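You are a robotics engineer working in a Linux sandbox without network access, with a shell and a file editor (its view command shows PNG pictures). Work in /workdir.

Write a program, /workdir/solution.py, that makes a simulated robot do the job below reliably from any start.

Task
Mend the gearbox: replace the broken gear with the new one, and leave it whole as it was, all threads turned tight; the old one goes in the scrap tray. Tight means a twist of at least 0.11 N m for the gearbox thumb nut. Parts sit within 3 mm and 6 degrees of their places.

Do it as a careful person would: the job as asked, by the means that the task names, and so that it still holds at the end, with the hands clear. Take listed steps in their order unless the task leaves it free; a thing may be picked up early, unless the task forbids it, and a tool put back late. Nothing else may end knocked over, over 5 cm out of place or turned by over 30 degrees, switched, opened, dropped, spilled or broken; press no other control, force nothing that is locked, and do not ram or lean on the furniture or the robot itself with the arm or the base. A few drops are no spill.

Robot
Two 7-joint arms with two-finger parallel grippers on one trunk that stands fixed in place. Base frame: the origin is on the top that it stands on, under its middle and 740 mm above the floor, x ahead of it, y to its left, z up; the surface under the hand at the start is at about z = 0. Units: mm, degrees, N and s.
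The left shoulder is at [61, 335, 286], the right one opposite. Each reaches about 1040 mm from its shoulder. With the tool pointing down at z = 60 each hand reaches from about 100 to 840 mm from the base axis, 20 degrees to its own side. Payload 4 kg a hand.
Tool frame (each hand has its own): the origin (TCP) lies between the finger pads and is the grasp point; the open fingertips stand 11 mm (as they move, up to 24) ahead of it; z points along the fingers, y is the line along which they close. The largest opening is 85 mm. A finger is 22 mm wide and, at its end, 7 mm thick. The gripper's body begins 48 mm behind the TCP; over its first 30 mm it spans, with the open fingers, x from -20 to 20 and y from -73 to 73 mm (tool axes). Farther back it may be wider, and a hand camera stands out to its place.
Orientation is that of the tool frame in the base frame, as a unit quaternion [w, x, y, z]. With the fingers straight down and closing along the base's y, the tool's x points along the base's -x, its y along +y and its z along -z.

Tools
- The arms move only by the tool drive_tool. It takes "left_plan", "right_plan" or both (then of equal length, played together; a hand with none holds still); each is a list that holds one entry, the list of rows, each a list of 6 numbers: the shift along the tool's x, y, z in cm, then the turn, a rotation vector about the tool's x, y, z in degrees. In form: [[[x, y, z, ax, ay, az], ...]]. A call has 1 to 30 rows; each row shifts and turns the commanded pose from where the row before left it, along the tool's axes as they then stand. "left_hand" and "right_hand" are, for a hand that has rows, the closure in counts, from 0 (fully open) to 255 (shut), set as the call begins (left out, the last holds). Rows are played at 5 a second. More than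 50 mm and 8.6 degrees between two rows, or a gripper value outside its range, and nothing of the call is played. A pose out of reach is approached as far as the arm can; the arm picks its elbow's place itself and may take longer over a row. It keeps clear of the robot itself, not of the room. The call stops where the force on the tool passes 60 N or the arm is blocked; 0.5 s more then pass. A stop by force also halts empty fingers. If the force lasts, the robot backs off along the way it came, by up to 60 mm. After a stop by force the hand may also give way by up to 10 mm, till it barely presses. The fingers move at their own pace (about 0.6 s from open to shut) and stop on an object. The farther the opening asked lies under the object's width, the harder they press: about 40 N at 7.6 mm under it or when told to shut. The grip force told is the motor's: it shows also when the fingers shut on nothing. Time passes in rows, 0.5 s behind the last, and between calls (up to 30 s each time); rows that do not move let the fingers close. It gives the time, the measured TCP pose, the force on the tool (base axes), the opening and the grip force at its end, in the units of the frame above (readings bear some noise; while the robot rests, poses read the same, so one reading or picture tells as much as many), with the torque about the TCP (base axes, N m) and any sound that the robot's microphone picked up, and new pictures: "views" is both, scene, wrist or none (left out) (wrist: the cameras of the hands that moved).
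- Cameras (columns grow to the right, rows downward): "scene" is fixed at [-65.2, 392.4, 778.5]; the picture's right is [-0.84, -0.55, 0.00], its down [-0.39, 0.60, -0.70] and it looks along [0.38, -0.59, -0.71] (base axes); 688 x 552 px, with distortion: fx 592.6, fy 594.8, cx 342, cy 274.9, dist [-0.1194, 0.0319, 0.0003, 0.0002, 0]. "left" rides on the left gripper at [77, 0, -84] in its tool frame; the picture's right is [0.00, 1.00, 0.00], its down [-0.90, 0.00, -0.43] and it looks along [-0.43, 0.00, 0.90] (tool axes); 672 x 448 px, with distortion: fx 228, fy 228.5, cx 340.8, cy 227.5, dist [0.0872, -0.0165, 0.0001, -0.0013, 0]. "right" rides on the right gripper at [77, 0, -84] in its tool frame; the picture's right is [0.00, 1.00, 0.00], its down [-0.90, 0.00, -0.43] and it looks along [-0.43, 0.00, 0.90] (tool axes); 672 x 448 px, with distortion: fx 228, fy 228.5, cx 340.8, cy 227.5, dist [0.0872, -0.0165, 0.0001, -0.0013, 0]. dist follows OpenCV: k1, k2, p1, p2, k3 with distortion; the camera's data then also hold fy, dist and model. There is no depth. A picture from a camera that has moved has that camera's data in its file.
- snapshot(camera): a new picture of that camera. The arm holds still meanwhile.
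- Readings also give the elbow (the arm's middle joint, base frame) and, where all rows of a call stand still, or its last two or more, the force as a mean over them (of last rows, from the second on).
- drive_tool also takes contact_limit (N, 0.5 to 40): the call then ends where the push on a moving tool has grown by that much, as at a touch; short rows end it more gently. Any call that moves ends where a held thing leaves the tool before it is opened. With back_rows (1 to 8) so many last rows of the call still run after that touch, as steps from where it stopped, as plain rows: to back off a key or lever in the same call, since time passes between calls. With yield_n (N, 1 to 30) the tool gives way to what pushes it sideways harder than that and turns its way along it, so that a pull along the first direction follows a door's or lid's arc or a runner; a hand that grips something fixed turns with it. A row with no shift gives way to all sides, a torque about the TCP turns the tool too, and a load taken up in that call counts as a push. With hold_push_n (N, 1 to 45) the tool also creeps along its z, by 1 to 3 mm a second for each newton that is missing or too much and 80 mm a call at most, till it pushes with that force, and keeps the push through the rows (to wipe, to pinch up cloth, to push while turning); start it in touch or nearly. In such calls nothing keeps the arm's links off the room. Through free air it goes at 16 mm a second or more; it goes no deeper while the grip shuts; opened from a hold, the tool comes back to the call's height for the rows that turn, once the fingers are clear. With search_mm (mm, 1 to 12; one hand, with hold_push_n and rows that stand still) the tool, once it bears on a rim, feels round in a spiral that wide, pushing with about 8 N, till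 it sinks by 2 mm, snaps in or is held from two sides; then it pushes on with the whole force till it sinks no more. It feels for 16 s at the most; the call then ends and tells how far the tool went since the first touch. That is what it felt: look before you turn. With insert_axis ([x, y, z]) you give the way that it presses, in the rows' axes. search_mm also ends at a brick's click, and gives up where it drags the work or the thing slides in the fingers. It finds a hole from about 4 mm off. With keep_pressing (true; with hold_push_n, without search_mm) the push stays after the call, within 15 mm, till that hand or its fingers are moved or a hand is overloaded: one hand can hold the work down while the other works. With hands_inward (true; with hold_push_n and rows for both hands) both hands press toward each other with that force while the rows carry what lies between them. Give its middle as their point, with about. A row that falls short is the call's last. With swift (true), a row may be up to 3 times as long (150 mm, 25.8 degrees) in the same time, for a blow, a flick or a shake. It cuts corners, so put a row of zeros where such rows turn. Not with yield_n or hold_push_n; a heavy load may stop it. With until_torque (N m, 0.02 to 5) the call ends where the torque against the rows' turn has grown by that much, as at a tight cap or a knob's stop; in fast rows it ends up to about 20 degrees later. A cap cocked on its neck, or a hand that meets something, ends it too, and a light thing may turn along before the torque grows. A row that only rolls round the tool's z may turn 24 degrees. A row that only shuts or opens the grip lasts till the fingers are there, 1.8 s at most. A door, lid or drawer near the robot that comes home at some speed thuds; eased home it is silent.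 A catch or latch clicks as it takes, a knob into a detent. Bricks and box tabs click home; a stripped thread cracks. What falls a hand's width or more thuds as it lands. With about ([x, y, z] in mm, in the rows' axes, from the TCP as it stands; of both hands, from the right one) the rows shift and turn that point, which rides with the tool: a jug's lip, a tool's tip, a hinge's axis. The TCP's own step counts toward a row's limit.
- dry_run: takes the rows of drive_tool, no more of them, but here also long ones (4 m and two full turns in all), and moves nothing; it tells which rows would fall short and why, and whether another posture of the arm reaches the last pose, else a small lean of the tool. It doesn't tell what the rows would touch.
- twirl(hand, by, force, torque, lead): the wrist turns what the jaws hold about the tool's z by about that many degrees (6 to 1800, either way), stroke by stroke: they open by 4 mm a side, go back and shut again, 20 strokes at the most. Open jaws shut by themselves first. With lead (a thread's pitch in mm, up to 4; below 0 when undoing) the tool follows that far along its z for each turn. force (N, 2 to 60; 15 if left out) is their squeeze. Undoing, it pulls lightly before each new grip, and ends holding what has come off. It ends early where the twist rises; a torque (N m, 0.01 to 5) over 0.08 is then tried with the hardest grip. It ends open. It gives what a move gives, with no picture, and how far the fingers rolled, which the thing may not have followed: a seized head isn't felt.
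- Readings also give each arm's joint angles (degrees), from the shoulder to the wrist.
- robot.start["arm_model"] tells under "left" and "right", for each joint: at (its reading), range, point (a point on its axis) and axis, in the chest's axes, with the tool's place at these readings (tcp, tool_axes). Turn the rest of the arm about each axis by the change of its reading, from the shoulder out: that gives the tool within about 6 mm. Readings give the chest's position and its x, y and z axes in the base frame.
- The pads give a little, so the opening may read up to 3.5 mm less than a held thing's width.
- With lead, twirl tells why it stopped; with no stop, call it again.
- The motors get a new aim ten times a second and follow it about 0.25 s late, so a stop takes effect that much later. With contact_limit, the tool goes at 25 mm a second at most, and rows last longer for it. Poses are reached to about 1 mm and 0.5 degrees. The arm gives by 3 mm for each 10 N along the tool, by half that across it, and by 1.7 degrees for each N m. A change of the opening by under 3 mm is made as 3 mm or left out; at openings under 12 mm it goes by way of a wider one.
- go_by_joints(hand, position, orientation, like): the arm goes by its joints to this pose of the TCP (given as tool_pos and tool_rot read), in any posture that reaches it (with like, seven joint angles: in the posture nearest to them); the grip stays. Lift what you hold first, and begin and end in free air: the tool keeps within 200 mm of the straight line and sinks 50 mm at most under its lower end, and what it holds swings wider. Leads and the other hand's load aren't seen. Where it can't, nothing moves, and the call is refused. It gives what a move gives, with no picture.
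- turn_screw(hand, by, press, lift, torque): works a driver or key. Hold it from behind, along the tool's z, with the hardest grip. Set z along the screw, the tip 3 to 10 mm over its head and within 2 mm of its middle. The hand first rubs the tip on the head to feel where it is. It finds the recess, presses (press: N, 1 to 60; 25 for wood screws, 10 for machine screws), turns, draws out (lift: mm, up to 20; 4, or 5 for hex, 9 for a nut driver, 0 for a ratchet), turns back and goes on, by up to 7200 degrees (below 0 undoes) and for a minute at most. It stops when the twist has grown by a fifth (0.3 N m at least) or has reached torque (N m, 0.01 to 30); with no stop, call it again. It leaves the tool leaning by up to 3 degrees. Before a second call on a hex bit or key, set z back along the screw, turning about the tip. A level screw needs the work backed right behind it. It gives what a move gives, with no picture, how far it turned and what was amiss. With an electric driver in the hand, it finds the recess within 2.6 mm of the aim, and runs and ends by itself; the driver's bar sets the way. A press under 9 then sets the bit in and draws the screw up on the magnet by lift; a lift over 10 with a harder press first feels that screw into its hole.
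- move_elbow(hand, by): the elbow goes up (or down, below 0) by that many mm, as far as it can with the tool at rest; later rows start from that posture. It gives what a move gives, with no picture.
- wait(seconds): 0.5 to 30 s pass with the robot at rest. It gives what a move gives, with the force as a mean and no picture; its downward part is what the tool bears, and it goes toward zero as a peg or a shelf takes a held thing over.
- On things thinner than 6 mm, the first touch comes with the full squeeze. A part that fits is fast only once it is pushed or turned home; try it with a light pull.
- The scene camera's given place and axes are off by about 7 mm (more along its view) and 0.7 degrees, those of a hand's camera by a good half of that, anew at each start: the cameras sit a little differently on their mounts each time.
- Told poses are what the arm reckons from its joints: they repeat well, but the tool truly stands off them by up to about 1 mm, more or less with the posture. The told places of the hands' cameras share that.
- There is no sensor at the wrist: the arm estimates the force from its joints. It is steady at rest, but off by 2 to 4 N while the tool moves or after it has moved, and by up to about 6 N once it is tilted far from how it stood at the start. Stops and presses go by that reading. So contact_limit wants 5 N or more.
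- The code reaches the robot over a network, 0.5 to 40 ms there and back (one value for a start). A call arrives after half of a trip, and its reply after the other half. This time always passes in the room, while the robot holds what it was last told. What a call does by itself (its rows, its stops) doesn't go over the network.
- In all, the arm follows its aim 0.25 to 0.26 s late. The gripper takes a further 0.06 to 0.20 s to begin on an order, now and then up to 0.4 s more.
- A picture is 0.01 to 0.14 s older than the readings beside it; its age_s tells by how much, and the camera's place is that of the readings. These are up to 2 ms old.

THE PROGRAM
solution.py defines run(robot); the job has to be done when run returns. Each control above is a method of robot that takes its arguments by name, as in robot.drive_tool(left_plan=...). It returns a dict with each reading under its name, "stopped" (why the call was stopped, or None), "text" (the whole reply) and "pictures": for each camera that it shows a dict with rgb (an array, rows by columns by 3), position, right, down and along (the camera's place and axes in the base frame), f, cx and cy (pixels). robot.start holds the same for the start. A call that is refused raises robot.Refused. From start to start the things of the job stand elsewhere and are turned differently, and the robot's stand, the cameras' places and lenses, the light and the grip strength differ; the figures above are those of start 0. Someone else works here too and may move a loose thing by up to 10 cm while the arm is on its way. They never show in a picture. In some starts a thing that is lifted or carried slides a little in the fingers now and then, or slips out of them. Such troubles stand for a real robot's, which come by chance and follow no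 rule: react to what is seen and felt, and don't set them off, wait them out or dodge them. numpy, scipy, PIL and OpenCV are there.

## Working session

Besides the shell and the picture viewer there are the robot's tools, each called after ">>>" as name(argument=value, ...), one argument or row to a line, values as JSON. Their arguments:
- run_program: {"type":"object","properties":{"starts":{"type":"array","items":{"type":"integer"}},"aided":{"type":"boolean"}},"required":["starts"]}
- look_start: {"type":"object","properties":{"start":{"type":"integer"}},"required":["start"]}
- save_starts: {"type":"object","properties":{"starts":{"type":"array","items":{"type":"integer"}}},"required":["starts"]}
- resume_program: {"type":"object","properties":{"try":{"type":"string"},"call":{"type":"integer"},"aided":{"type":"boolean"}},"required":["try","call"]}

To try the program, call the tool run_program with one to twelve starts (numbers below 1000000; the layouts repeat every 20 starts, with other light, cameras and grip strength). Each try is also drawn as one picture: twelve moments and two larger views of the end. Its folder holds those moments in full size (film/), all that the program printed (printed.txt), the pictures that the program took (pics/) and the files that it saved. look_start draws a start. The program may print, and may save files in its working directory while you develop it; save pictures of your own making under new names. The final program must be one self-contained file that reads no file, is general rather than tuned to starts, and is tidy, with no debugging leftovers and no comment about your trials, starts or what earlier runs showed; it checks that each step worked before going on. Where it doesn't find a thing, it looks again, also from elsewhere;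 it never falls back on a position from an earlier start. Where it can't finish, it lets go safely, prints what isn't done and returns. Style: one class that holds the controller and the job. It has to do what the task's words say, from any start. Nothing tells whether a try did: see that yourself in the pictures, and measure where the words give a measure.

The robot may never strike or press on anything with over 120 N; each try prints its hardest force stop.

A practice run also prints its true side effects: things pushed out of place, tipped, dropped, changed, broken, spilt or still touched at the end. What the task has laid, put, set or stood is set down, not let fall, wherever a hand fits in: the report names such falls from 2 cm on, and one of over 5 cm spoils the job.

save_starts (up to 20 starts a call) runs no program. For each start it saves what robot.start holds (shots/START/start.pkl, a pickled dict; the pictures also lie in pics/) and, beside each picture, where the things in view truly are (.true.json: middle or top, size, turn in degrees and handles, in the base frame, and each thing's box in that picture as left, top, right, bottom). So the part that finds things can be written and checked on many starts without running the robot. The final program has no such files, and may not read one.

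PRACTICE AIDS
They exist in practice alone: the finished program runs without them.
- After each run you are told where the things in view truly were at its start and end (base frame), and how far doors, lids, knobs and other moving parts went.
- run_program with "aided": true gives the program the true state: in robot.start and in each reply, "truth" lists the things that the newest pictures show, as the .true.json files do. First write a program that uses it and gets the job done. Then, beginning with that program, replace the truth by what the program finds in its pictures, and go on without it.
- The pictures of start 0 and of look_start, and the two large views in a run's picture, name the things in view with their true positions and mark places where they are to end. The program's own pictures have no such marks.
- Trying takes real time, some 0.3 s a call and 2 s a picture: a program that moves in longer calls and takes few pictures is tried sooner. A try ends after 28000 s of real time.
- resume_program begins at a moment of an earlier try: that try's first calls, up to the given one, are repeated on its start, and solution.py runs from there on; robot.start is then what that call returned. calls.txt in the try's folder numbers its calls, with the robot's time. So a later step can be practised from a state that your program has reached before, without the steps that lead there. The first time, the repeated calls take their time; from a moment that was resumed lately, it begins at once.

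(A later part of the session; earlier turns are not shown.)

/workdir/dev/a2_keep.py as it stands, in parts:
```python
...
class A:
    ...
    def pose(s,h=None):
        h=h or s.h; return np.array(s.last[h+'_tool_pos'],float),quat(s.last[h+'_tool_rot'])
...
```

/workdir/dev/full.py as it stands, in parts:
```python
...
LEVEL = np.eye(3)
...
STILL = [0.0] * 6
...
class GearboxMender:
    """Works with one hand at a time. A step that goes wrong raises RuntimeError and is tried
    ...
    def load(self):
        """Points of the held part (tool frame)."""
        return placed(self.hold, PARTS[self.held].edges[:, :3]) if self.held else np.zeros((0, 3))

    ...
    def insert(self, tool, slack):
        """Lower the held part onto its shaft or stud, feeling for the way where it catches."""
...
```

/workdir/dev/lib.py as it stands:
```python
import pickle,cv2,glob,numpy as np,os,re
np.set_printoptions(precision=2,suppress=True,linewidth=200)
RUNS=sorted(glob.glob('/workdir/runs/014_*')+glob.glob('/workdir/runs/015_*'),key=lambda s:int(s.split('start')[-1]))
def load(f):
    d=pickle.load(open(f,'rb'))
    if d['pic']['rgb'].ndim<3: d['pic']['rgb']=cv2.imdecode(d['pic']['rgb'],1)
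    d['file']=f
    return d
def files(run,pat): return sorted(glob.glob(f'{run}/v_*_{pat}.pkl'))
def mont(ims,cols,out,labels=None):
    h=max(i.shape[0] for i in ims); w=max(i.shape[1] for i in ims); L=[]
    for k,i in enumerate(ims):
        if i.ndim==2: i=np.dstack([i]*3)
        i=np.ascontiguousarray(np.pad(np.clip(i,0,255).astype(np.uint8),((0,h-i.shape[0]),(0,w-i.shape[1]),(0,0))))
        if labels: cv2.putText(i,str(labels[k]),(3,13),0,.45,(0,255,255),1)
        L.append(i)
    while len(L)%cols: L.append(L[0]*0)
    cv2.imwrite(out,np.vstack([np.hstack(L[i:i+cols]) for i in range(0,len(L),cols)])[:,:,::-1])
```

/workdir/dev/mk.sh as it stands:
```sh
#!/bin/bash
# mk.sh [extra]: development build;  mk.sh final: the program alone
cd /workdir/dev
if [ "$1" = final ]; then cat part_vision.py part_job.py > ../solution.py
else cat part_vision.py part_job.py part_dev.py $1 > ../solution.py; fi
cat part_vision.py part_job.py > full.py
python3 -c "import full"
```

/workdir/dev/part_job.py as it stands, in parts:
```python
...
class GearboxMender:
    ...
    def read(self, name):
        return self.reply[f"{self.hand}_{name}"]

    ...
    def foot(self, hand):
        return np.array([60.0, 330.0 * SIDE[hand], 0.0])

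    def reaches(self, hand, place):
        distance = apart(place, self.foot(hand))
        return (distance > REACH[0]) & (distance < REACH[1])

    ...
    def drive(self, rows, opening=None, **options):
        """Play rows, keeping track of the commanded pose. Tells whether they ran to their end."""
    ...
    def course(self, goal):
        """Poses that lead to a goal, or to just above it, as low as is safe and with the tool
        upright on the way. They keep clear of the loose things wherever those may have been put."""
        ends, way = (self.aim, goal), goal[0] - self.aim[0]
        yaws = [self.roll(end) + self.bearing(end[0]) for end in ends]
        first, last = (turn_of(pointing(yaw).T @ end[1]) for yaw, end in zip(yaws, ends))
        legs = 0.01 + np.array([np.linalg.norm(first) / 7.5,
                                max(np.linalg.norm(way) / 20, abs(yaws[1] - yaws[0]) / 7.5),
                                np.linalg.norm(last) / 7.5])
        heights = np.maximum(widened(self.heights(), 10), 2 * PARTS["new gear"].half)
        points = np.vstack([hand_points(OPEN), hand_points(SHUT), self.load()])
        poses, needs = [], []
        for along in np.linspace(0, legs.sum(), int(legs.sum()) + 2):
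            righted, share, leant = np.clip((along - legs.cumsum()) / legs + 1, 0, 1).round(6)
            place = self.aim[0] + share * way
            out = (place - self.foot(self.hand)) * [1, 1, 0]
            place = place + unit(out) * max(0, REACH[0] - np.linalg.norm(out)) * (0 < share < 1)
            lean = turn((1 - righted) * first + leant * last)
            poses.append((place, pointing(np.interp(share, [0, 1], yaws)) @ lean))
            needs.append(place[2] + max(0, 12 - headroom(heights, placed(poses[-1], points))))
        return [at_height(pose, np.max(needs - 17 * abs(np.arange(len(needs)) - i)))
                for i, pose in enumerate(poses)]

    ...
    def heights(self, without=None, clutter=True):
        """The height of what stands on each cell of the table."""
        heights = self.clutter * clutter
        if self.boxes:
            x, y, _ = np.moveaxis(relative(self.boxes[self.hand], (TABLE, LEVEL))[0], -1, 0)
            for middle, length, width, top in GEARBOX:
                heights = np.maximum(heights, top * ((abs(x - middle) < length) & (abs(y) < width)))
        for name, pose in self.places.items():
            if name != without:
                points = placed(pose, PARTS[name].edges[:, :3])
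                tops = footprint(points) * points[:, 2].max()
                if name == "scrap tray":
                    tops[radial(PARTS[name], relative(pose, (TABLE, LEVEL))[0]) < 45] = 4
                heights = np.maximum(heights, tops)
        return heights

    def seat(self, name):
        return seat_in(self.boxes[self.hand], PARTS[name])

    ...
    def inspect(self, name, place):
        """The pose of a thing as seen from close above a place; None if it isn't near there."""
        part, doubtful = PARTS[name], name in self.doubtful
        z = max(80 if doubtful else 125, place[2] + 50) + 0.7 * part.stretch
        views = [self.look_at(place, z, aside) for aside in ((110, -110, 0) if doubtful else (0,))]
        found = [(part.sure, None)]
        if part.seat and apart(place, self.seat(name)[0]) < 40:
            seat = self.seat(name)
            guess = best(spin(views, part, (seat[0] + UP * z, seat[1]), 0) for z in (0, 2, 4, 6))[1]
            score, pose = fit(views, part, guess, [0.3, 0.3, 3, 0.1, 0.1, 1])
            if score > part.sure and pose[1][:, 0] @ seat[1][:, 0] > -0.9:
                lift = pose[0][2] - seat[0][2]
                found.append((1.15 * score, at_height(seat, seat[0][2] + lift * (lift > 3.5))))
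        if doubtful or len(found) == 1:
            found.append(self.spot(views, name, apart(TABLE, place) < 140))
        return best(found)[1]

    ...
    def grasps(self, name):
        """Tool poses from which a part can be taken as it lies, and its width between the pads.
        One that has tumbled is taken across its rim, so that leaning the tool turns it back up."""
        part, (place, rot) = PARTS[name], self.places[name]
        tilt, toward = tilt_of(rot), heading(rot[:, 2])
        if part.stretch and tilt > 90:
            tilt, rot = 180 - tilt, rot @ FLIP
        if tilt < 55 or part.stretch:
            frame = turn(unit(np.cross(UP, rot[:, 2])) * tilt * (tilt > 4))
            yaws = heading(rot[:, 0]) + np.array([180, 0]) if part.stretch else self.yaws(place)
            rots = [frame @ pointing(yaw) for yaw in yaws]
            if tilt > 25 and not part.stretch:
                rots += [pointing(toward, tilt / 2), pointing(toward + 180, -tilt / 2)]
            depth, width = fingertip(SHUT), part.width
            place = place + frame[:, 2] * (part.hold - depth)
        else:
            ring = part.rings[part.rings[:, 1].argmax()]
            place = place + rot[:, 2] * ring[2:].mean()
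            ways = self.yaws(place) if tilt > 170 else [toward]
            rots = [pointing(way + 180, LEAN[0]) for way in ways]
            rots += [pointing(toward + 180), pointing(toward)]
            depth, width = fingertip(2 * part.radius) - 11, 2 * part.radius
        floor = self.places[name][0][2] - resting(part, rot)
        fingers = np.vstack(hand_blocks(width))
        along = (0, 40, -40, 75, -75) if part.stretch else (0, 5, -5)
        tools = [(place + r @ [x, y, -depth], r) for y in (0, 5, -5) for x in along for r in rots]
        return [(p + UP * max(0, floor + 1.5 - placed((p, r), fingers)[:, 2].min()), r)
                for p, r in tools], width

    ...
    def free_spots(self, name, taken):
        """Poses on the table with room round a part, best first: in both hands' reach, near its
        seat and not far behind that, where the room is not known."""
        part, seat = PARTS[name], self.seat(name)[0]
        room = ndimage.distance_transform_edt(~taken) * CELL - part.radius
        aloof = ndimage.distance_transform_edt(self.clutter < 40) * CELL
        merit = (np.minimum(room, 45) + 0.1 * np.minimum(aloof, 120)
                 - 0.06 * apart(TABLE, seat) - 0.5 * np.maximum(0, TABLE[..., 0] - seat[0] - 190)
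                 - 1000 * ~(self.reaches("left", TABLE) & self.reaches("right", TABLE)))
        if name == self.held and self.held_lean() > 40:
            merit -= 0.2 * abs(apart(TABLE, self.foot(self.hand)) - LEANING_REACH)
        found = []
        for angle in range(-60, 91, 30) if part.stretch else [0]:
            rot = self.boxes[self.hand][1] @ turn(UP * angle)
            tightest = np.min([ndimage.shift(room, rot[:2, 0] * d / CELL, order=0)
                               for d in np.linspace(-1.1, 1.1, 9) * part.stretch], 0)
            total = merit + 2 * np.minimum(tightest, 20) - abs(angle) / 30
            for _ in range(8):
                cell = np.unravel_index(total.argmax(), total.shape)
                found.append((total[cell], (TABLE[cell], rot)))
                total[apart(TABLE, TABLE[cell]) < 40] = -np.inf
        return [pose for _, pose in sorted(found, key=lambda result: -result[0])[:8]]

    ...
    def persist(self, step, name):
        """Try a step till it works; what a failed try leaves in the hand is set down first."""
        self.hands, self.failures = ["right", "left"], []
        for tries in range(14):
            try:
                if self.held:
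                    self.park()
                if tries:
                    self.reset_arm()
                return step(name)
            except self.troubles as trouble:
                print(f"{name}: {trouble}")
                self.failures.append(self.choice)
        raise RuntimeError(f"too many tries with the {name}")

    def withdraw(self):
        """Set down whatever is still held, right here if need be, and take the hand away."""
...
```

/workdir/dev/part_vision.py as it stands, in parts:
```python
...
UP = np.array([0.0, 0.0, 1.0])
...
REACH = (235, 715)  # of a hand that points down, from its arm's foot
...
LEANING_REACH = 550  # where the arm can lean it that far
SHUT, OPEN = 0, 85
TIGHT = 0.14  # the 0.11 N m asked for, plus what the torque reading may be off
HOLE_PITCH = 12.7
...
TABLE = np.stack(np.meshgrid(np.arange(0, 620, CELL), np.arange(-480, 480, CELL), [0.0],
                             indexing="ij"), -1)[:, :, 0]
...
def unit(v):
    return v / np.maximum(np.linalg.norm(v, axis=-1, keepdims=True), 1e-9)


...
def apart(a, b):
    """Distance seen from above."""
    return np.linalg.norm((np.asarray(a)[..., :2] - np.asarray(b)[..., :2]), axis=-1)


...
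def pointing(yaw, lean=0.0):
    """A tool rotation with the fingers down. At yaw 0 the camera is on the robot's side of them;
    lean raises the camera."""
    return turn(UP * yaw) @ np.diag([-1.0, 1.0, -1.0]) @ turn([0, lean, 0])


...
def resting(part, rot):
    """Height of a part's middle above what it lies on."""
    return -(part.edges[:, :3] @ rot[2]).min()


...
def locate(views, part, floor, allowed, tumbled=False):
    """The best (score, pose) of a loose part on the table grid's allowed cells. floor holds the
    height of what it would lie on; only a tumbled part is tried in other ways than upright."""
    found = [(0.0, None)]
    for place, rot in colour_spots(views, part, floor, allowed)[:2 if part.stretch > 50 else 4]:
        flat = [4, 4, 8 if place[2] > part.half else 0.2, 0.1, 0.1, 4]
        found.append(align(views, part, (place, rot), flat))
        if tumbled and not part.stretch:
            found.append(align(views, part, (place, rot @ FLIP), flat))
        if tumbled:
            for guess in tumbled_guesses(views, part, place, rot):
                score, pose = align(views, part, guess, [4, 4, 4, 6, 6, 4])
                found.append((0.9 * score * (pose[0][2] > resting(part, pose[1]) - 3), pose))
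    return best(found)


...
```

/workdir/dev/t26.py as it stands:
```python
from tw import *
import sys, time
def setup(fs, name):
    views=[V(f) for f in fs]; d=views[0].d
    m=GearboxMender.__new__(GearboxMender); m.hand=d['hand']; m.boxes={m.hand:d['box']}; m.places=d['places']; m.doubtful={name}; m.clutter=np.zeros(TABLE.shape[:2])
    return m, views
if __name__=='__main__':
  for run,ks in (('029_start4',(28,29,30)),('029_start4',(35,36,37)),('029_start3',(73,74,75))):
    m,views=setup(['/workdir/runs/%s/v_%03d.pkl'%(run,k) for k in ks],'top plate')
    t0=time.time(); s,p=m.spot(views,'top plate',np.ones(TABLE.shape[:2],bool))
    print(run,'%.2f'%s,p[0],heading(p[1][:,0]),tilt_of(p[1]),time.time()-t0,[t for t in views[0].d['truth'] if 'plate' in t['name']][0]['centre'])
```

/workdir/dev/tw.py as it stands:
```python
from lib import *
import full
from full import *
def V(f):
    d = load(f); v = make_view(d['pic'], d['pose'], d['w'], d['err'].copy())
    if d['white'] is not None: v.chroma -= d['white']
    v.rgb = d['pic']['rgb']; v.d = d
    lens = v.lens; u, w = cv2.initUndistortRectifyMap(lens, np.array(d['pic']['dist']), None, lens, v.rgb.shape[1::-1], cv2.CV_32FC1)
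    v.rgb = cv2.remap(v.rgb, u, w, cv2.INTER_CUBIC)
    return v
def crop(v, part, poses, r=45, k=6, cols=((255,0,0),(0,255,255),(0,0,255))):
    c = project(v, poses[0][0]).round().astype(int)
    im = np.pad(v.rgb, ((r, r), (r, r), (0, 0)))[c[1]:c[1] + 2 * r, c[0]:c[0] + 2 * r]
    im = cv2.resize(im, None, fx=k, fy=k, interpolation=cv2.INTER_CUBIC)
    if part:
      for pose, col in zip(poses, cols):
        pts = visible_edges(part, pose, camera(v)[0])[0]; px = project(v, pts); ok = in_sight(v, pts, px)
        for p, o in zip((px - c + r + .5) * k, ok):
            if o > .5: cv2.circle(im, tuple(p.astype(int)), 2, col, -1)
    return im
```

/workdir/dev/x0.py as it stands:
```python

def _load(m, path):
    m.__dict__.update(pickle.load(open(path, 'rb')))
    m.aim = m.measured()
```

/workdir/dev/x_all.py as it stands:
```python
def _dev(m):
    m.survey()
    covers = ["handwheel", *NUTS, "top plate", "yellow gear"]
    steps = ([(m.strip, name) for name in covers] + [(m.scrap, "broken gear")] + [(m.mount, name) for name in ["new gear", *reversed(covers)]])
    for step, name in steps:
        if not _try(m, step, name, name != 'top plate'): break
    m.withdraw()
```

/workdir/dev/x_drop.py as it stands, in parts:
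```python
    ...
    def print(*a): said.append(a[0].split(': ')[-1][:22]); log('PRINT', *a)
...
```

```bash
cd /workdir; cp dev/part_job.py dev/part_job_v4.py; cp dev/part_vision.py dev/part_vision_v4.py; python3 - <<'E'
def edit(p, pairs):
    s=open(p).read()
    for a,b in pairs:
        assert s.count(a)==1,(a,s.count(a)); s=s.replace(a,b)
    open(p,'w').write(s)
edit('dev/part_vision.py',[
('''                found.append((0.9 * score * (pose[0][2] > resting(part, pose[1]) - 3), pose))
''','''                score *= 0.9 if abs(pose[1][2, 2]) > 0.5 else 1  # lying quite flat is likelier
                found.append((score * (pose[0][2] > resting(part, pose[1]) - 3), pose))
'''),
('''SHUT, OPEN = 0, 85
''','''DEPTH = 230  # how far behind the gearbox the hands may go
SHUT, OPEN = 0, 85
'''),
])
edit('dev/part_job.py',[
('''        out = (place - self.foot(self.hand)) * [1, 1, 0]
        place = self.foot(self.hand) + unit(out) * np.clip(np.linalg.norm(out), *REACH) + UP * z
''','''        if self.boxes:
            place = np.minimum(place, self.boxes[self.hand][0] + [DEPTH, np.inf, np.inf])
        out = (place - self.foot(self.hand)) * [1, 1, 0]
        place = self.foot(self.hand) + unit(out) * np.clip(np.linalg.norm(out), *REACH) + UP * z
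'''),
('''        found = [(part.sure, None)]
        if part.seat and''','''        found = [(part.sure * (0.8 if doubtful else 1), None)]
        if part.seat and'''),
('''            rots += [pointing(toward + 180), pointing(toward)]
''','''            rots += [pointing(way + half_turn) for way in ways for half_turn in (180, 0)]
'''),
('''        """Poses on the table with room round a part, best first: in both hands' reach, near its
        seat and not far behind that, where the room is not known."""
''','''        """Poses on the table with room round a part, near its seat and in reach; best first."""
'''),
('''        merit = (np.minimum(room, 45) + 0.1 * np.minimum(aloof, 120)
                 - 0.06 * apart(TABLE, seat) - 0.5 * np.maximum(0, TABLE[..., 0] - seat[0] - 190)
                 - 1000 * ~(self.reaches("left", TABLE) & self.reaches("right", TABLE)))
''','''        handy = self.reaches("left", TABLE) & self.reaches("right", TABLE)
        merit = (np.minimum(room, 45) + 0.1 * np.minimum(aloof, 120) - 0.06 * apart(TABLE, seat)
                 - 0.5 * np.maximum(0, TABLE[..., 0] - seat[0] - DEPTH + 40) - 1000 * ~handy)
'''),
('''        """Try a step till it works; what a failed try leaves in the hand is set down first."""
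''','''        """Try a step till it works, now and then changing hands. What a failed try leaves in the
        hand is set down first."""
'''),
('''        for tries in range(14):
            try:
''','''        for tries in range(24):
            if tries % 4 == 3:
                self.hands.reverse()
            try:
'''),
])
E
dev/mk.sh; cd dev; time python3 t27.py "038_start*" 2>&1 | cut -c1-200
```

```text
56 cases; mean s 8.592592592592593
BAD 038_start11 47 far nut 0.28 err 5.4 tilt 180/90 true [374.0, 236.0, 11.0]  11s | old 0.28 [375.  237.7   6. ] h0.0 t180
BAD 038_start11 [58, 59, 60] far nut none 0.00
BAD 038_start11 62 far nut 0.28 err 5.9 tilt 164/90 true [374.0, 236.0, 11.0]  10s | old 0.28 [374.1 238.7   5.8] h-0.8 t164
BAD 038_start2 [14, 15, 16] handwheel none 0.64
BAD 038_start2 17 handwheel 0.46 err 80.5 tilt 180/180 true [288.0, -102.0, 11.0]  21s | old 0.46 [296.8 -22.   10.9] h-7.0 t180
BAD 038_start6 14 handwheel 0.49 err 10.3 tilt 38/145 true [323.0, 52.0, 23.0]  5s | old 0.49 [330.1  51.7  15.6] h-127.0 t38
BAD 038_start6 38 near nut 0.68 err 2.7 tilt 180/171 true [405.0, 131.0, 8.0]  5s | old 0.68 [404.9 129.2   6. ] h-0.9 t180
BAD 038_start6 41 near nut 0.66 err 2.8 tilt 180/171 true [405.0, 131.0, 8.0]  6s | old 0.66 [405.2 129.1   6. ] h0.0 t180
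BAD 038_start6 45 near nut 0.65 err 2.7 tilt 180/171 true [405.0, 131.0, 8.0]  3s | old 0.65 [405.3 129.1   6. ] h-0.3 t180
BAD 038_start6 49 near nut 0.65 err 2.7 tilt 180/171 true [405.0, 131.0, 8.0]  3s | old 0.65 [405.3 129.2   6. ] h0.0 t180
BAD 038_start6 52 near nut 0.64 err 2.6 tilt 180/171 true [405.0, 131.0, 8.0]  5s | old 0.64 [405.2 129.4   6. ] h-0.2 t180
BAD 038_start6 55 near nut 0.65 err 2.7 tilt 180/171 true [405.0, 131.0, 8.0]  3s | old 0.65 [405.4 129.2   6. ] h-0.1 t180
BAD 038_start6 58 near nut 0.65 err 2.7 tilt 180/171 true [405.0, 131.0, 8.0]  3s | old 0.65 [405.4 129.2   6. ] h-0.3 t180
BAD 038_start6 62 near nut 0.67 err 2.8 tilt 180/171 true [405.0, 131.0, 8.0]  3s | old 0.67 [405.4 129.1   6. ] h-0.2 t180
real	3m59.688s
user	7m40.045s
sys	0m0.789s
```

```bash
cd /workdir; python3 - <<'E'
import json,glob
for s in range(20):
    for f in glob.glob('shots/%d/**/*scene*.true.json'%s,recursive=True)[:1]:
        d=json.load(open(f)); d=d if isinstance(d,list) else d.get('things',d)
        print(s,[t['centre'] for t in d if t.get('name')=='green top plate'],end='; ')
E
cat > dev/x_left.py <<'E'

# dev only: the left hand first
_persist0 = GearboxMender.persist
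def _left(s, step, name):
    def first(n):
        if not s.failures: s.hands = ["left", "right"]
        return step(n)
    first.__name__ = step.__name__
    return _persist0(s, first, name)
GearboxMender.persist = _left
E
dev/mk.sh x_left.py
```

```text
0 [[338.0, 0.0, 55.0]]; 1 [[338.0, 0.0, 55.0]]; 2 [[388.0, -50.0, 55.0]]; 3 [[288.0, 0.0, 55.0]]; 4 [[388.0, -50.0, 55.0]]; 5 [[388.0, -50.0, 55.0]]; 6 [[388.0, 0.0, 55.0]]; 7 [[338.0, 0.0, 55.0]]; 8 [[388.0, -50.0, 55.0]]; 9 [[338.0, 0.0, 55.0]]; 10 [[338.0, 0.0, 55.0]]; 11 [[288.0, 0.0, 55.0]]; 12 [[288.0, 0.0, 55.0]]; 13 [[338.0, 0.0, 55.0]]; 14 [[388.0, -100.0, 55.0]]; 15 [[388.0, -100.0, 55.0]]; 16 [[288.0, 0.0, 55.0]]; 17 [[288.0, 0.0, 55.0]]; 18 [[338.0, 0.0, 55.0]]; 19 [[338.0, 0.0, 55.0]]; 
```

>>> run_program(
  starts=[14,15,3],
  aided=true,
)

```text
start 14: the program ran to its end; ended at 950 s after 519 calls; force stops 0; side effects: none; picture: runs/039_start14/film.png
truly, at the start (base frame, mm): steel pinion middle [388.0, -62.0, 49.0], turned -90.0 degrees; new gear middle [233.0, 44.0, 18.0], turned -32.0 degrees; yellow gear middle [388.0, -138.0, 40.0], turned -90.0 degrees; green top plate middle [388.0, -100.0, 55.0], turned -90.0 degrees; gearbox thumb nut middle [388.0, -11.0, 66.0], turned -90.0 degrees; gearbox thumb nut middle [388.0, -189.0, 66.0], turned -90.0 degrees; red handwheel middle [388.0, -62.0, 74.0], turned -90.0 degrees; broken gear middle [388.0, -100.0, 40.0], turned -90.0 degrees; scrap tray top [232.0, -186.0, 4.0], turned -55.0 degrees; brass pole middle [478.0, 199.0, 47.0], turned -90.0 degrees; white horse middle [353.0, 239.0, 22.0], turned -87.0 degrees; leaflet middle [602.0, -101.0, 133.0], turned -83.0 degrees; white horse middle [408.0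, 244.0, 22.0], turned -97.0 degrees; brass pole middle [478.0, 237.0, 47.0], turned -90.0 degrees; white horse middle [295.0, 265.0, 22.0], turned -95.0 degrees; brass pole middle [478.0, 275.0, 47.0], turned -90.0 degrees
truly, at the end (base frame, mm): steel pinion middle [388.0, -62.0, 49.0], turned -90.0 degrees; new gear middle [388.0, -100.0, 40.0], turned -32.0 degrees; yellow gear middle [388.0, -138.0, 40.0], turned -90.0 degrees; green top plate middle [388.0, -101.0, 55.0], turned -90.0 degrees; gearbox thumb nut middle [388.0, -11.0, 66.0], turned -113.0 degrees; gearbox thumb nut middle [388.0, -189.0, 66.0], turned -68.0 degrees; red handwheel middle [388.0, -62.0, 74.0], turned -90.0 degrees; broken gear middle [230.0, -187.0, 22.0], turned -90.0 degrees; scrap tray top [232.0, -186.0, 4.0], turned -55.0 degrees; leaflet middle [627.0, 490.0, 133.0], turned -90.0 degrees; pole block middle [478.0, 275.0, 7.0], turned -90.0 degrees; white horse middle [408.0, 244.0, 22.0], turned -97.0 degrees; white horse middle [353.0, 239.0, 22.0], turned -87.0 degrees; brass pole middle [478.0, 199.0, 47.0], turned -90.0 degrees; white horse middle [295.0, 265.0, 22.0], turned -95.0 degrees
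[739] far nut: tight at 0.22 N m
[899] near nut: tight at 0.21 N m
[941] The gearbox is mended and the broken gear is in the scrap tray.

start 15: the program ran to its end; ended at 1102 s after 553 calls; force stops 0; side effects: none; picture: runs/039_start15/film.png
truly, at the start (base frame, mm): new gear middle [280.0, -174.0, 18.0], turned 67.0 degrees; yellow gear middle [388.0, -138.0, 40.0], turned -90.0 degrees; green top plate middle [388.0, -100.0, 55.0], turned -90.0 degrees; gearbox thumb nut middle [388.0, -11.0, 66.0], turned -90.0 degrees; gearbox thumb nut middle [388.0, -189.0, 66.0], turned -90.0 degrees; red handwheel middle [388.0, -62.0, 74.0], turned -90.0 degrees; broken gear middle [388.0, -100.0, 40.0], turned -90.0 degrees; scrap tray top [275.0, -315.0, 4.0], turned -71.0 degrees; scrap tray middle [275.0, -315.0, 12.0], turned -71.0 degrees; leaflet middle [586.0, -136.0, 133.0], turned -83.0 degrees; brass pole middle [478.0, 199.0, 47.0], turned -90.0 degrees; brass pole middle [478.0, 237.0, 47.0], turned -90.0 degrees; white horse middle [408.0, 244.0, 22.0], turned -97.0 degrees; brass pole middle [478.0, 275.0, 47.0], turned -90.0 degrees; white horse middle [353.0, 239.0, 22.0], turned -87.0 degrees; pole block middle [478.0, 275.0, 7.0], turned -90.0 degrees
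truly, at the end (base frame, mm): new gear middle [388.0, -100.0, 40.0], turned 67.0 degrees; yellow gear middle [388.0, -138.0, 40.0], turned -90.0 degrees; green top plate middle [389.0, -100.0, 55.0], turned -90.0 degrees; gearbox thumb nut middle [388.0, -11.0, 66.0], turned -104.0 degrees; gearbox thumb nut middle [388.0, -189.0, 66.0], turned -57.0 degrees; red handwheel middle [388.0, -62.0, 74.0], turned -90.0 degrees; broken gear middle [277.0, -315.0, 22.0], turned -90.0 degrees; scrap tray top [275.0, -315.0, 4.0], turned -71.0 degrees; leaflet middle [627.0, 490.0, 133.0], turned -90.0 degrees; brass pole middle [478.0, 351.0, 47.0], turned -90.0 degrees; brass pole middle [478.0, 313.0, 47.0], turned -90.0 degrees; white horse middle [403.0, 344.0, 22.0], turned -86.0 degrees; brass pole middle [478.0, 275.0, 47.0], turned -90.0 degrees; white horse middle [348.0, 339.0, 22.0], turned -81.0 degrees; brass pole middle [478.0, 237.0, 47.0], turned -90.0 degrees; pole block middle [478.0, 275.0, 7.0], turned -90.0 degrees
[548] top plate: it does not go down into its place
[890] far nut: tight at 0.20 N m
[1052] near nut: tight at 0.26 N m
[1093] The gearbox is mended and the broken gear is in the scrap tray.

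start 3: the program ran to its end; ended at 914 s after 518 calls; force stops 0; side effects: none; picture: runs/039_start3/film.png
truly, at the start (base frame, mm): new gear middle [112.0, 13.0, 18.0], turned 110.0 degrees; yellow gear middle [288.0, -38.0, 40.0], turned -90.0 degrees; green top plate middle [288.0, 0.0, 55.0], turned -90.0 degrees; gearbox thumb nut middle [288.0, 89.0, 66.0], turned -90.0 degrees; gearbox thumb nut middle [288.0, -89.0, 66.0], turned -90.0 degrees; red handwheel middle [288.0, 38.0, 74.0], turned -90.0 degrees; broken gear middle [288.0, 0.0, 40.0], turned -90.0 degrees; scrap tray top [190.0, -240.0, 4.0], turned 16.0 degrees; brass pole middle [378.0, 299.0, 47.0], turned -90.0 degrees; leaflet middle [518.0, -71.0, 133.0], turned -86.0 degrees; brass pole middle [378.0, 337.0, 47.0], turned -90.0 degrees; brass pole middle [378.0, 375.0, 47.0], turned -90.0 degrees; white horse middle [308.0, 345.0, 22.0], turned -97.0 degrees; pole block middle [378.0, 375.0, 7.0], turned -90.0 degrees; brass pole middle [378.0, 413.0, 47.0], turned -90.0 degrees; white horse middle [253.0, 340.0, 22.0], turned -87.0 degrees
truly, at the end (base frame, mm): steel pinion middle [288.0, 38.0, 49.0], turned -93.0 degrees; new gear middle [288.0, 0.0, 40.0], turned 110.0 degrees; yellow gear middle [288.0, -38.0, 40.0], turned -90.0 degrees; green top plate middle [289.0, 0.0, 55.0], turned -90.0 degrees; gearbox thumb nut middle [288.0, 89.0, 66.0], turned -107.0 degrees; gearbox thumb nut middle [288.0, -89.0, 66.0], turned -70.0 degrees; red handwheel middle [288.0, 38.0, 74.0], turned -90.0 degrees; broken gear middle [191.0, -240.0, 22.0], turned -90.0 degrees; scrap tray top [190.0, -240.0, 4.0], turned 16.0 degrees; leaflet middle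 [527.0, 590.0, 133.0], turned -90.0 degrees; brass pole middle [378.0, 337.0, 47.0], turned -90.0 degrees; brass pole middle [378.0, 299.0, 47.0], turned -90.0 degrees; pole block middle [378.0, 375.0, 7.0], turned -90.0 degrees; white horse middle [303.0, 445.0, 22.0], turned -86.0 degrees; white horse middle [308.0, 345.0, 22.0], turned -97.0 degrees; white horse middle [248.0, 440.0, 22.0], turned -81.0 degrees
[702] far nut: tight at 0.24 N m
[865] near nut: tight at 0.21 N m
[906] The gearbox is mended and the broken gear is in the scrap tray.
```

```bash
cd /workdir; dev/mk.sh "x0.py x_drop.py x_all.py"
```

```text
(no output)
```

>>> run_program(
  starts=[6,11,9,17],
  aided=true,
)

```text
start 6: the program ran to its end; ended at 2168 s after 1267 calls; force stops 0; side effects: none; picture: runs/040_start6/film.png
truly, at the start (base frame, mm): new gear middle [131.0, 141.0, 18.0], turned 118.0 degrees; yellow gear middle [388.0, -38.0, 40.0], turned -90.0 degrees; green top plate middle [388.0, 0.0, 55.0], turned -90.0 degrees; gearbox thumb nut middle [388.0, 89.0, 66.0], turned -90.0 degrees; gearbox thumb nut middle [388.0, -89.0, 66.0], turned -90.0 degrees; red handwheel middle [388.0, 38.0, 74.0], turned -90.0 degrees; broken gear middle [388.0, 0.0, 40.0], turned -90.0 degrees; scrap tray top [279.0, -171.0, 4.0], turned -109.0 degrees; brass pole middle [478.0, 299.0, 47.0], turned -90.0 degrees; leaflet middle [602.0, -51.0, 133.0], turned -100.0 degrees; brass pole middle [478.0, 337.0, 47.0], turned -90.0 degrees; brass pole middle [478.0, 375.0, 47.0], turned -90.0 degrees; white horse middle [408.0, 344.0, 22.0], turned -97.0 degrees; brass pole middle [478.0, 413.0, 47.0], turned -90.0 degrees; pole block middle [478.0, 375.0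, 7.0], turned -90.0 degrees; white horse middle [353.0, 339.0, 22.0], turned -87.0 degrees
truly, at the end (base frame, mm): steel pinion middle [388.0, 38.0, 49.0], turned -85.0 degrees; new gear middle [388.0, 0.0, 40.0], turned 134.0 degrees; yellow gear middle [388.0, -38.0, 40.0], turned -25.0 degrees; green top plate middle [388.0, 0.0, 55.0], turned -90.0 degrees; gearbox thumb nut middle [388.0, 89.0, 66.0], turned -160.0 degrees; gearbox thumb nut middle [388.0, -89.0, 66.0], turned 68.0 degrees; red handwheel middle [388.0, 38.0, 74.0], turned -42.0 degrees; broken gear middle [279.0, -170.0, 22.0], turned -104.0 degrees; scrap tray top [279.0, -171.0, 4.0], turned -109.0 degrees; brass pole middle [478.0, 451.0, 47.0], turned -90.0 degrees; brass pole middle [478.0, 413.0, 47.0], turned -90.0 degrees; brass pole middle [478.0, 375.0, 47.0], turned -90.0 degrees; white horse middle [403.0, 444.0, 22.0], turned -86.0 degrees; brass pole middle [478.0, 337.0, 47.0], turned -90.0 degrees; leaflet middle [627.0, 590.0, 133.0], turned -90.0 degrees; white horse middle [348.0, 439.0, 22.0], turned -81.0 degrees
[136] OK strip handwheel landed ['[380  65  71] t0'] []
[577] OK strip near nut landed ['[449 166   6] t0'] ['it is no longer where ', 'it has to be set down ', 'it has to be set down ', 'it has to be set down ', 'it has to be set down ']
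[741] OK strip far nut landed ['[ 390 -104   67] t0'] []
[849] OK strip yellow gear landed ['[262 -51  27] t0'] []
[938] OK scrap broken gear landed ['[389  -1  40] t0'] []
[1010] OK mount new gear landed ['[131 140  18] t0'] []
[1221] OK mount yellow gear landed ['[309 -39  21] t148'] ['it has to be set down ', 'it has to be set down ']
[1666] OK mount far nut landed ['[ 348 -223    6] t180'] ['it has to be set down ', 'it has to be set down ', 'it has to be set down ', 'it did not touch down ', 'tight at 0.21 N m']
[2051] OK mount near nut landed ['[433 132   6] t180'] ['it has to be set down ', 'it has to be set down ', 'it has to be set down ', 'tight at 0.22 N m']
[2159] OK mount handwheel landed ['[312 172  11] t0'] []

start 11: the program ran to its end; ended at 2220 s after 1349 calls; force stops 0; side effects: none; picture: runs/040_start11/film.png
truly, at the start (base frame, mm): steel pinion middle [288.0, 38.0, 49.0], turned -90.0 degrees; new gear middle [170.0, -26.0, 18.0], turned -112.0 degrees; yellow gear middle [288.0, -38.0, 40.0], turned -90.0 degrees; green top plate middle [288.0, 0.0, 55.0], turned -90.0 degrees; gearbox thumb nut middle [288.0, 89.0, 66.0], turned -90.0 degrees; gearbox thumb nut middle [288.0, -89.0, 66.0], turned -90.0 degrees; red handwheel middle [288.0, 38.0, 74.0], turned -90.0 degrees; broken gear middle [288.0, 0.0, 40.0], turned -90.0 degrees; scrap tray top [217.0, -211.0, 4.0], turned -105.0 degrees; leaflet middle [459.0, -119.0, 133.0], turned -94.0 degrees; brass pole middle [378.0, 299.0, 47.0], turned -90.0 degrees; brass pole middle [378.0, 337.0, 47.0], turned -90.0 degrees; scrap tray middle [217.0, -211.0, 12.0], turned -105.0 degrees; brass pole middle [378.0, 375.0, 47.0], turned -90.0 degrees;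 white horse middle [308.0, 345.0, 22.0], turned -97.0 degrees; pole block middle [378.0, 375.0, 7.0], turned -90.0 degrees
truly, at the end (base frame, mm): steel pinion middle [288.0, 38.0, 49.0], turned -90.0 degrees; new gear middle [288.0, 0.0, 40.0], turned -134.0 degrees; yellow gear middle [288.0, -38.0, 40.0], turned 112.0 degrees; green top plate middle [288.0, -1.0, 55.0], turned -90.0 degrees; gearbox thumb nut middle [288.0, 89.0, 66.0], turned -148.0 degrees; gearbox thumb nut middle [288.0, -89.0, 66.0], turned -136.0 degrees; red handwheel middle [288.0, 38.0, 74.0], turned -68.0 degrees; broken gear middle [217.0, -210.0, 22.0], turned -92.0 degrees; scrap tray top [217.0, -211.0, 4.0], turned -105.0 degrees; brass pole middle [378.0, 337.0, 47.0], turned -90.0 degrees; brass pole middle [378.0, 299.0, 47.0], turned -90.0 degrees; pole block middle [378.0, 375.0, 7.0], turned -90.0 degrees; white horse middle [308.0, 345.0, 22.0], turned -97.0 degrees
[332] OK strip handwheel landed ['[191  43  11] t180'] ['it has to be set down ', 'it has to be set down ', 'it has to be set down ']
[559] OK strip near nut landed ['[323 126  12] t90'] ['it has to be set down ']
[852] OK strip far nut landed ['[206 -85   6] t0'] ['it slipped out of the ', 'it has to be set down ', 'it slipped out of the ']
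[1006] OK strip yellow gear landed ['[367  58  18] t40'] []
[1228] OK scrap broken gear landed ['[220 -72  18] t128'] ['it has to be set down ', 'it did not touch down ']
[1370] OK mount new gear landed ['[182 -32  18] t0'] ['it slipped out of the ']
[1512] OK mount yellow gear landed ['[458 199  17] t40'] ['it has to be set down ']
[1946] OK mount far nut landed ['[217 -52   6] t180'] ['it is no longer where ', 'it has to be set down ', 'it has to be set down ', 'it has to be set down ', 'tight at 0.23 N m']
[2179] OK mount near nut landed ['[370 172   6] t0'] ['tight at 0.21 N m']
[2212] OK mount handwheel landed [] []

start 9: the program ran to its end; ended at 1229 s after 641 calls; force stops 0; side effects: none; picture: runs/040_start9/film.png
truly, at the start (base frame, mm): steel pinion middle [338.0, 38.0, 49.0], turned -90.0 degrees; new gear middle [296.0, 256.0, 18.0], turned -8.0 degrees; yellow gear middle [338.0, -38.0, 40.0], turned -90.0 degrees; green top plate middle [338.0, 0.0, 55.0], turned -90.0 degrees; gearbox thumb nut middle [338.0, 89.0, 66.0], turned -90.0 degrees; gearbox thumb nut middle [338.0, -89.0, 66.0], turned -90.0 degrees; red handwheel middle [338.0, 38.0, 74.0], turned -90.0 degrees; broken gear middle [338.0, 0.0, 40.0], turned -90.0 degrees; leaflet middle [530.0, 9.0, 133.0], turned -86.0 degrees; brass pole middle [428.0, 299.0, 47.0], turned -90.0 degrees; brass pole middle [428.0, 337.0, 47.0], turned -90.0 degrees; brass pole middle [428.0, 375.0, 47.0], turned -90.0 degrees; white horse middle [358.0, 344.0, 22.0], turned -97.0 degrees; pole block middle [428.0, 375.0, 7.0], turned -90.0 degrees; brass pole middle [428.0, 413.0, 47.0], turned -90.0 degrees; white horse middle [303.0, 340.0, 22.0], turned -87.0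 degrees
truly, at the end (base frame, mm): steel pinion middle [338.0, 38.0, 49.0], turned -90.0 degrees; new gear middle [296.0, 256.0, 18.0], turned -8.0 degrees; yellow gear middle [338.0, -38.0, 40.0], turned -90.0 degrees; green top plate middle [338.0, 0.0, 55.0], turned -90.0 degrees; gearbox thumb nut middle [303.0, 121.0, 11.0], turned 1.0 degrees; red handwheel middle [335.0, -229.0, 11.0], turned -106.0 degrees; broken gear middle [338.0, 0.0, 40.0], turned -90.0 degrees; brass pole middle [428.0, 451.0, 47.0], turned -90.0 degrees; brass pole middle [428.0, 413.0, 47.0], turned -90.0 degrees; leaflet middle [577.0, 590.0, 133.0], turned -90.0 degrees; brass pole middle [428.0, 375.0, 47.0], turned -90.0 degrees; brass pole middle [428.0, 337.0, 47.0], turned -90.0 degrees; white horse middle [353.0, 444.0, 22.0], turned -86.0 degrees; brass pole middle [428.0, 299.0, 47.0], turned -90.0 degrees; pole block middle [428.0, 375.0, 7.0], turned -90.0 degrees; white horse middle [358.0, 344.0, 22.0], turned -97.0 degrees
[170] OK strip handwheel landed ['[337 -67  72] t0'] []
[1218] FAIL strip near nut landed ['[304 121  12] t83'] ['something is in the fi', 'something is in the fi', 'something is in the fi', 'something is in the fi', 'something is in the fi', 'something is in the fi', 'something is in the fi', 'something is in the fi', 'something is in the fi', 'something is in the fi', 'something is in the fi', 'something is in the fi', 'something is in the fi', 'something is in the fi', 'something is in the fi', 'something is in the fi', 'something is in the fi', 'something is in the fi', 'something is in the fi', 'something is in the fi', 'something is in the fi', 'something is in the fi', 'something is in the fi', '', "RuntimeError('too many tries with the near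 nut')"]

start 17: the program ran to its end; ended at 2633 s after 1599 calls; force stops 0; side effects: none; picture: runs/040_start17/film.png
truly, at the start (base frame, mm): steel pinion middle [288.0, 38.0, 49.0], turned -90.0 degrees; new gear middle [261.0, 185.0, 18.0], turned 35.0 degrees; yellow gear middle [288.0, -38.0, 40.0], turned -90.0 degrees; green top plate middle [288.0, 0.0, 55.0], turned -90.0 degrees; gearbox thumb nut middle [288.0, 89.0, 66.0], turned -90.0 degrees; gearbox thumb nut middle [288.0, -89.0, 66.0], turned -90.0 degrees; red handwheel middle [288.0, 38.0, 74.0], turned -90.0 degrees; broken gear middle [288.0, 0.0, 40.0], turned -90.0 degrees; scrap tray top [160.0, -204.0, 4.0], turned -100.0 degrees; leaflet middle [455.0, -107.0, 133.0], turned -96.0 degrees; scrap tray middle [160.0, -204.0, 12.0], turned -100.0 degrees; brass pole middle [378.0, 299.0, 47.0], turned -90.0 degrees; brass pole middle [378.0, 337.0, 47.0], turned -90.0 degrees; white horse middle [308.0, 345.0, 22.0], turned -97.0 degrees; brass pole middle [378.0, 375.0, 47.0], turned -90.0 degrees; white horse middle [253.0, 340.0, 22.0], turned -87.0 degrees
truly, at the end (base frame, mm): steel pinion middle [288.0, 38.0, 49.0], turned -162.0 degrees; new gear middle [288.0, 0.0, 40.0], turned -98.0 degrees; yellow gear middle [288.0, -38.0, 40.0], turned -5.0 degrees; green top plate middle [288.0, 0.0, 55.0], turned -90.0 degrees; gearbox thumb nut middle [288.0, 89.0, 66.0], turned -14.0 degrees; gearbox thumb nut middle [288.0, -89.0, 66.0], turned 13.0 degrees; red handwheel middle [288.0, 38.0, 74.0], turned -56.0 degrees; broken gear middle [160.0, -204.0, 22.0], turned -123.0 degrees; scrap tray top [160.0, -204.0, 4.0], turned -100.0 degrees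; leaflet middle [527.0, 590.0, 133.0], turned -90.0 degrees; brass pole middle [378.0, 453.0, 47.0], turned -90.0 degrees; brass pole middle [379.0, 415.0, 47.0], turned -90.0 degrees; brass pole middle [379.0, 377.0, 47.0], turned -89.0 degrees; brass pole middle [380.0, 339.0, 47.0], turned -89.0 degrees; brass pole middle [380.0, 301.0, 47.0], turned -89.0 degrees; pole block middle [379.0, 377.0, 7.0], turned -90.0 degrees
[276] OK strip handwheel landed ['[360 214  11] t180'] ['it has to be set down ', 'it has to be set down ']
[448] OK strip near nut landed ['[424 197   6] t0'] []
[705] OK strip far nut landed ['[ 345 -185    5] t159'] ['something is in the fi', 'it has to be set down ']
[1290] OK strip yellow gear landed ['[300  73  49] t66'] ['something is in the fi', 'something is in the fi', 'something is in the fi', 'something is in the fi', 'something is in the fi', 'something is in the fi', 'something is in the fi', 'something is in the fi', 'the fingers did not cl', 'it has to be set down ']
[1407] OK scrap broken gear landed ['[ 209 -119   18] t0'] []
[1696] OK mount new gear landed ['[203  96  18] t147'] ['it has to be set down ', 'it has to be set down ']
[1927] OK mount yellow gear landed ['[383 155  20] t147'] ['it slipped out of the ', 'it has to be set down ']
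[2207] OK mount far nut landed ['[ 245 -239    6] t0'] ['tight at 0.20 N m']
[2402] OK mount near nut landed ['[431 201   6] t0'] ['tight at 0.22 N m']
[2625] OK mount handwheel landed ['[386 279  25] t126'] ['it slipped out of the ', 'it has to be set down ']
```

```bash
cd /workdir; dev/mk.sh final; s=9; n=$(grep -n "DROP" runs/040_start$s/log.txt | tail -1 | cut -d: -f1); sed -n "$n,\$p" runs/040_start$s/log.txt | grep "inspect\|CONTACT" | grep -v "fit " | cut -c1-140 | head -24; python3 - <<'E'
import sys; sys.path.insert(0,'/workdir/dev')
from tw import *
fs=sorted(glob.glob('/workdir/runs/040_start9/v_*.pkl'))[-12:-3]
ims=[]
for f in fs:
    v=V(f); ims.append(crop(v,None,[(np.array([303,121,11.]),LEVEL)],r=60,k=3))
cv2.imwrite('/workdir/dev/a.png',np.hstack(ims[:4])[...,::-1])
E
```

```text
   > inspect near nut [303.6 120.6  11.5] h-75.7 t83 TRUE [303.0, 121.0, 11.0] y1.0 t90 cpu 4.0
#174 314.3 touch r 8 [304.5 124.6  42. ] y-87.7 t0 F [ 0.  -0.6  1.8] w 40.4 el577 {'contact_limit': 10} row 7 (right hand): CONTACT; the 
   > inspect near nut [303.8 121.6  11.7] h-104.5 t89 TRUE [303.0, 121.0, 11.0] y1.0 t90 cpu 6.0
#194 352.4 touch r 8 [304.6 125.   42.1] y90.2 t0 F [ 0.1 -1.5  1.9] w 40.4 el501 {'contact_limit': 10} row 7 (right hand): CONTACT; the 
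   > inspect near nut [303.4 122.1  11.5] h-71.0 t86 TRUE [303.0, 121.0, 11.0] y1.0 t90 cpu 2.4
#218 399.5 touch l 10 [305.1 100.   84.7] y91.6 t33 F [-1.5 -0.3  1.7] w 40.4 el566 {'contact_limit': 10} row 6 (left hand): CONTACT; the c
   > inspect near nut [303.5 122.   12.1] h-95.9 t85 TRUE [303.0, 121.0, 11.0] y1.0 t90 cpu 2.4
#236 430.9 touch l 10 [302.9 100.4  84.9] y90.7 t33 F [-1.5 -1.4 -0.2] w 40.4 el598 {'contact_limit': 10} row 6 (left hand): CONTACT; the c
   > inspect near nut [303.6 122.3  11.5] h-93.2 t86 TRUE [303.0, 121.0, 11.0] y1.0 t90 cpu 2.4
#256 468.4 touch l 8 [307.  126.   38.9] y-89.1 t0 F [-4.  -0.2  4.6] w 37.6 el638 {'contact_limit': 10} row 7 (left hand): CONTACT; the c
   > inspect near nut [303.7 122.   11.8] h-96.1 t86 TRUE [303.0, 121.0, 11.0] y1.0 t90 cpu 2.3
#276 508.7 touch l 8 [304.6 125.1  42.6] y90.1 t0 F [-0.4 -1.2  1.6] w 39.6 el647 {'contact_limit': 10} row 7 (left hand): CONTACT; the c
   > inspect near nut [303.4 121.4  11.2] h-109.3 t88 TRUE [303.0, 121.0, 11.0] y1.0 t90 cpu 4.1
#300 554.0 touch r 10 [304.2 101.4  84.8] y89.2 t33 F [ 1.  -2.   1.4] w 40.0 el624 {'contact_limit': 10} row 7 (right hand): CONTACT; the 
   > inspect near nut [303.5 121.3  11.8] h-106.0 t88 TRUE [303.0, 121.0, 11.0] y1.0 t90 cpu 5.8
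#320 595.8 touch r 8 [303.7 124.6  42.1] y-90.4 t0 F [ 1.3 -2.9  1.7] w 40.4 el576 {'contact_limit': 10} row 7 (right hand): CONTACT; the 
   > inspect near nut [303.7 121.4  11.5] h-96.5 t88 TRUE [303.0, 121.0, 11.0] y1.0 t90 cpu 4.0
#340 632.2 touch r 8 [303.9 124.5  42.3] y89.6 t0 F [ 0.6 -2.6  2.7] w 40.0 el503 {'contact_limit': 10} row 7 (right hand): CONTACT; the 
   > inspect near nut [303.9 121.3  11.8] h-101.0 t88 TRUE [303.0, 121.0, 11.0] y1.0 t90 cpu 5.7
#358 677.2 touch r 11 [304.4 100.8  84.6] y90.0 t33 F [ 1.2 -0.7  1.6] w 40.0 el611 {'contact_limit': 10} row 7 (right hand): CONTACT; the 
   > inspect near nut [303.3 121.9  11.9] h-92.8 t85 TRUE [303.0, 121.0, 11.0] y1.0 t90 cpu 2.3
#384 729.5 touch l 8 [302.9 125.   42.4] y-90.0 t0 F [-2.7 -2.3  3.3] w 40.8 el645 {'contact_limit': 10} row 7 (left hand): CONTACT; the c
   > inspect near nut [303.6 122.1  12. ] h-96.1 t85 TRUE [303.0, 121.0, 11.0] y1.0 t90 cpu 2.3
#404 769.9 touch l 8 [304.2 125.4  42.6] y90.4 t0 F [-1.2  0.3  3.8] w 40.4 el647 {'contact_limit': 10} row 7 (left hand): CONTACT; the c
```

View /workdir/dev/a.png

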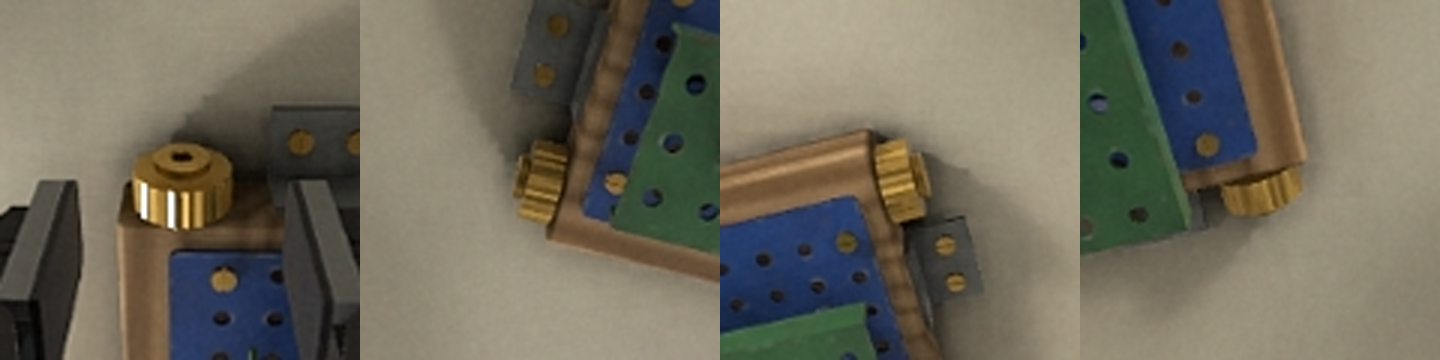

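```bash
cd /workdir; python3 - <<'E'
p='dev/part_job.py'; s=open(p).read()
a="""        along = (0, 40, -40, 75, -75) if part.stretch else (0, 5, -5)
"""
b="""        along = (0, 40, -40, 75, -75) if part.stretch else (0, 5, -5)
        if len(self.failures) > 3 and 55 < tilt < 170:
            along += (9, -9)  # with the pads' edges, where it lies against something
"""
assert s.count(a)==1; open(p,'w').write(s.replace(a,b))
E
cat dev/x_res.py; grep -n -A4 "DROP" runs/040_start9/log.txt | tail -5 | cut -c1-140
cat > dev/x_res.py <<'E'
def _dev(m):
    _load(m, '/workdir/runs/040_start9/state_strip_near_nut.pkl')
    m.places['near nut'] = (np.array([320., 110, 60]), LEVEL); m.doubtful.add('near nut')
    m.drive([STILL], OPEN)
    m.persist(m.strip, 'near nut'); print('done', m.places['near nut'][0])
    m.withdraw()
E
dev/mk.sh "x0.py x_res.py"
```

```text
def _dev(m):
    _load(m, _STATE)
    m.held = None; m.doubtful.add('top plate'); m.places['top plate'] = (m.aim[0] - UP * 20, m.places['top plate'][1])
    if not _try(m, m.strip, 'top plate', False): return
    for i in range(3):
        if not _try(m, m.mount, 'top plate') or not _try(m, m.strip, 'top plate'): return
_STATE = '/workdir/runs/030_start14/state_strip_top_plate.pkl'
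147:DROP near nut [314.7 129.7  96.8]
148-#153 281.4 move r 2 [308.7 140.7  73.7] y-39.5 t0 F [ 0.9 -1.5  0.6] w 47.2 el538 {'right_hand': 113} 
149-#154 282.6 move r 1 [308.7 140.6  73.7] y-39.5 t0 F [ 0.7 -1.8  0.6] w 0.0 el538 {'right_hand': 255} 
150-PRINT near nut: it slipped out of the fingers
151-#155 285.1 reset_ r 9 [308.3 139.9 320.6] y-39.4 t0 F [ 1.1 -1.5 -0.2] w 84.8 el612 {'right_hand': 0} 
```

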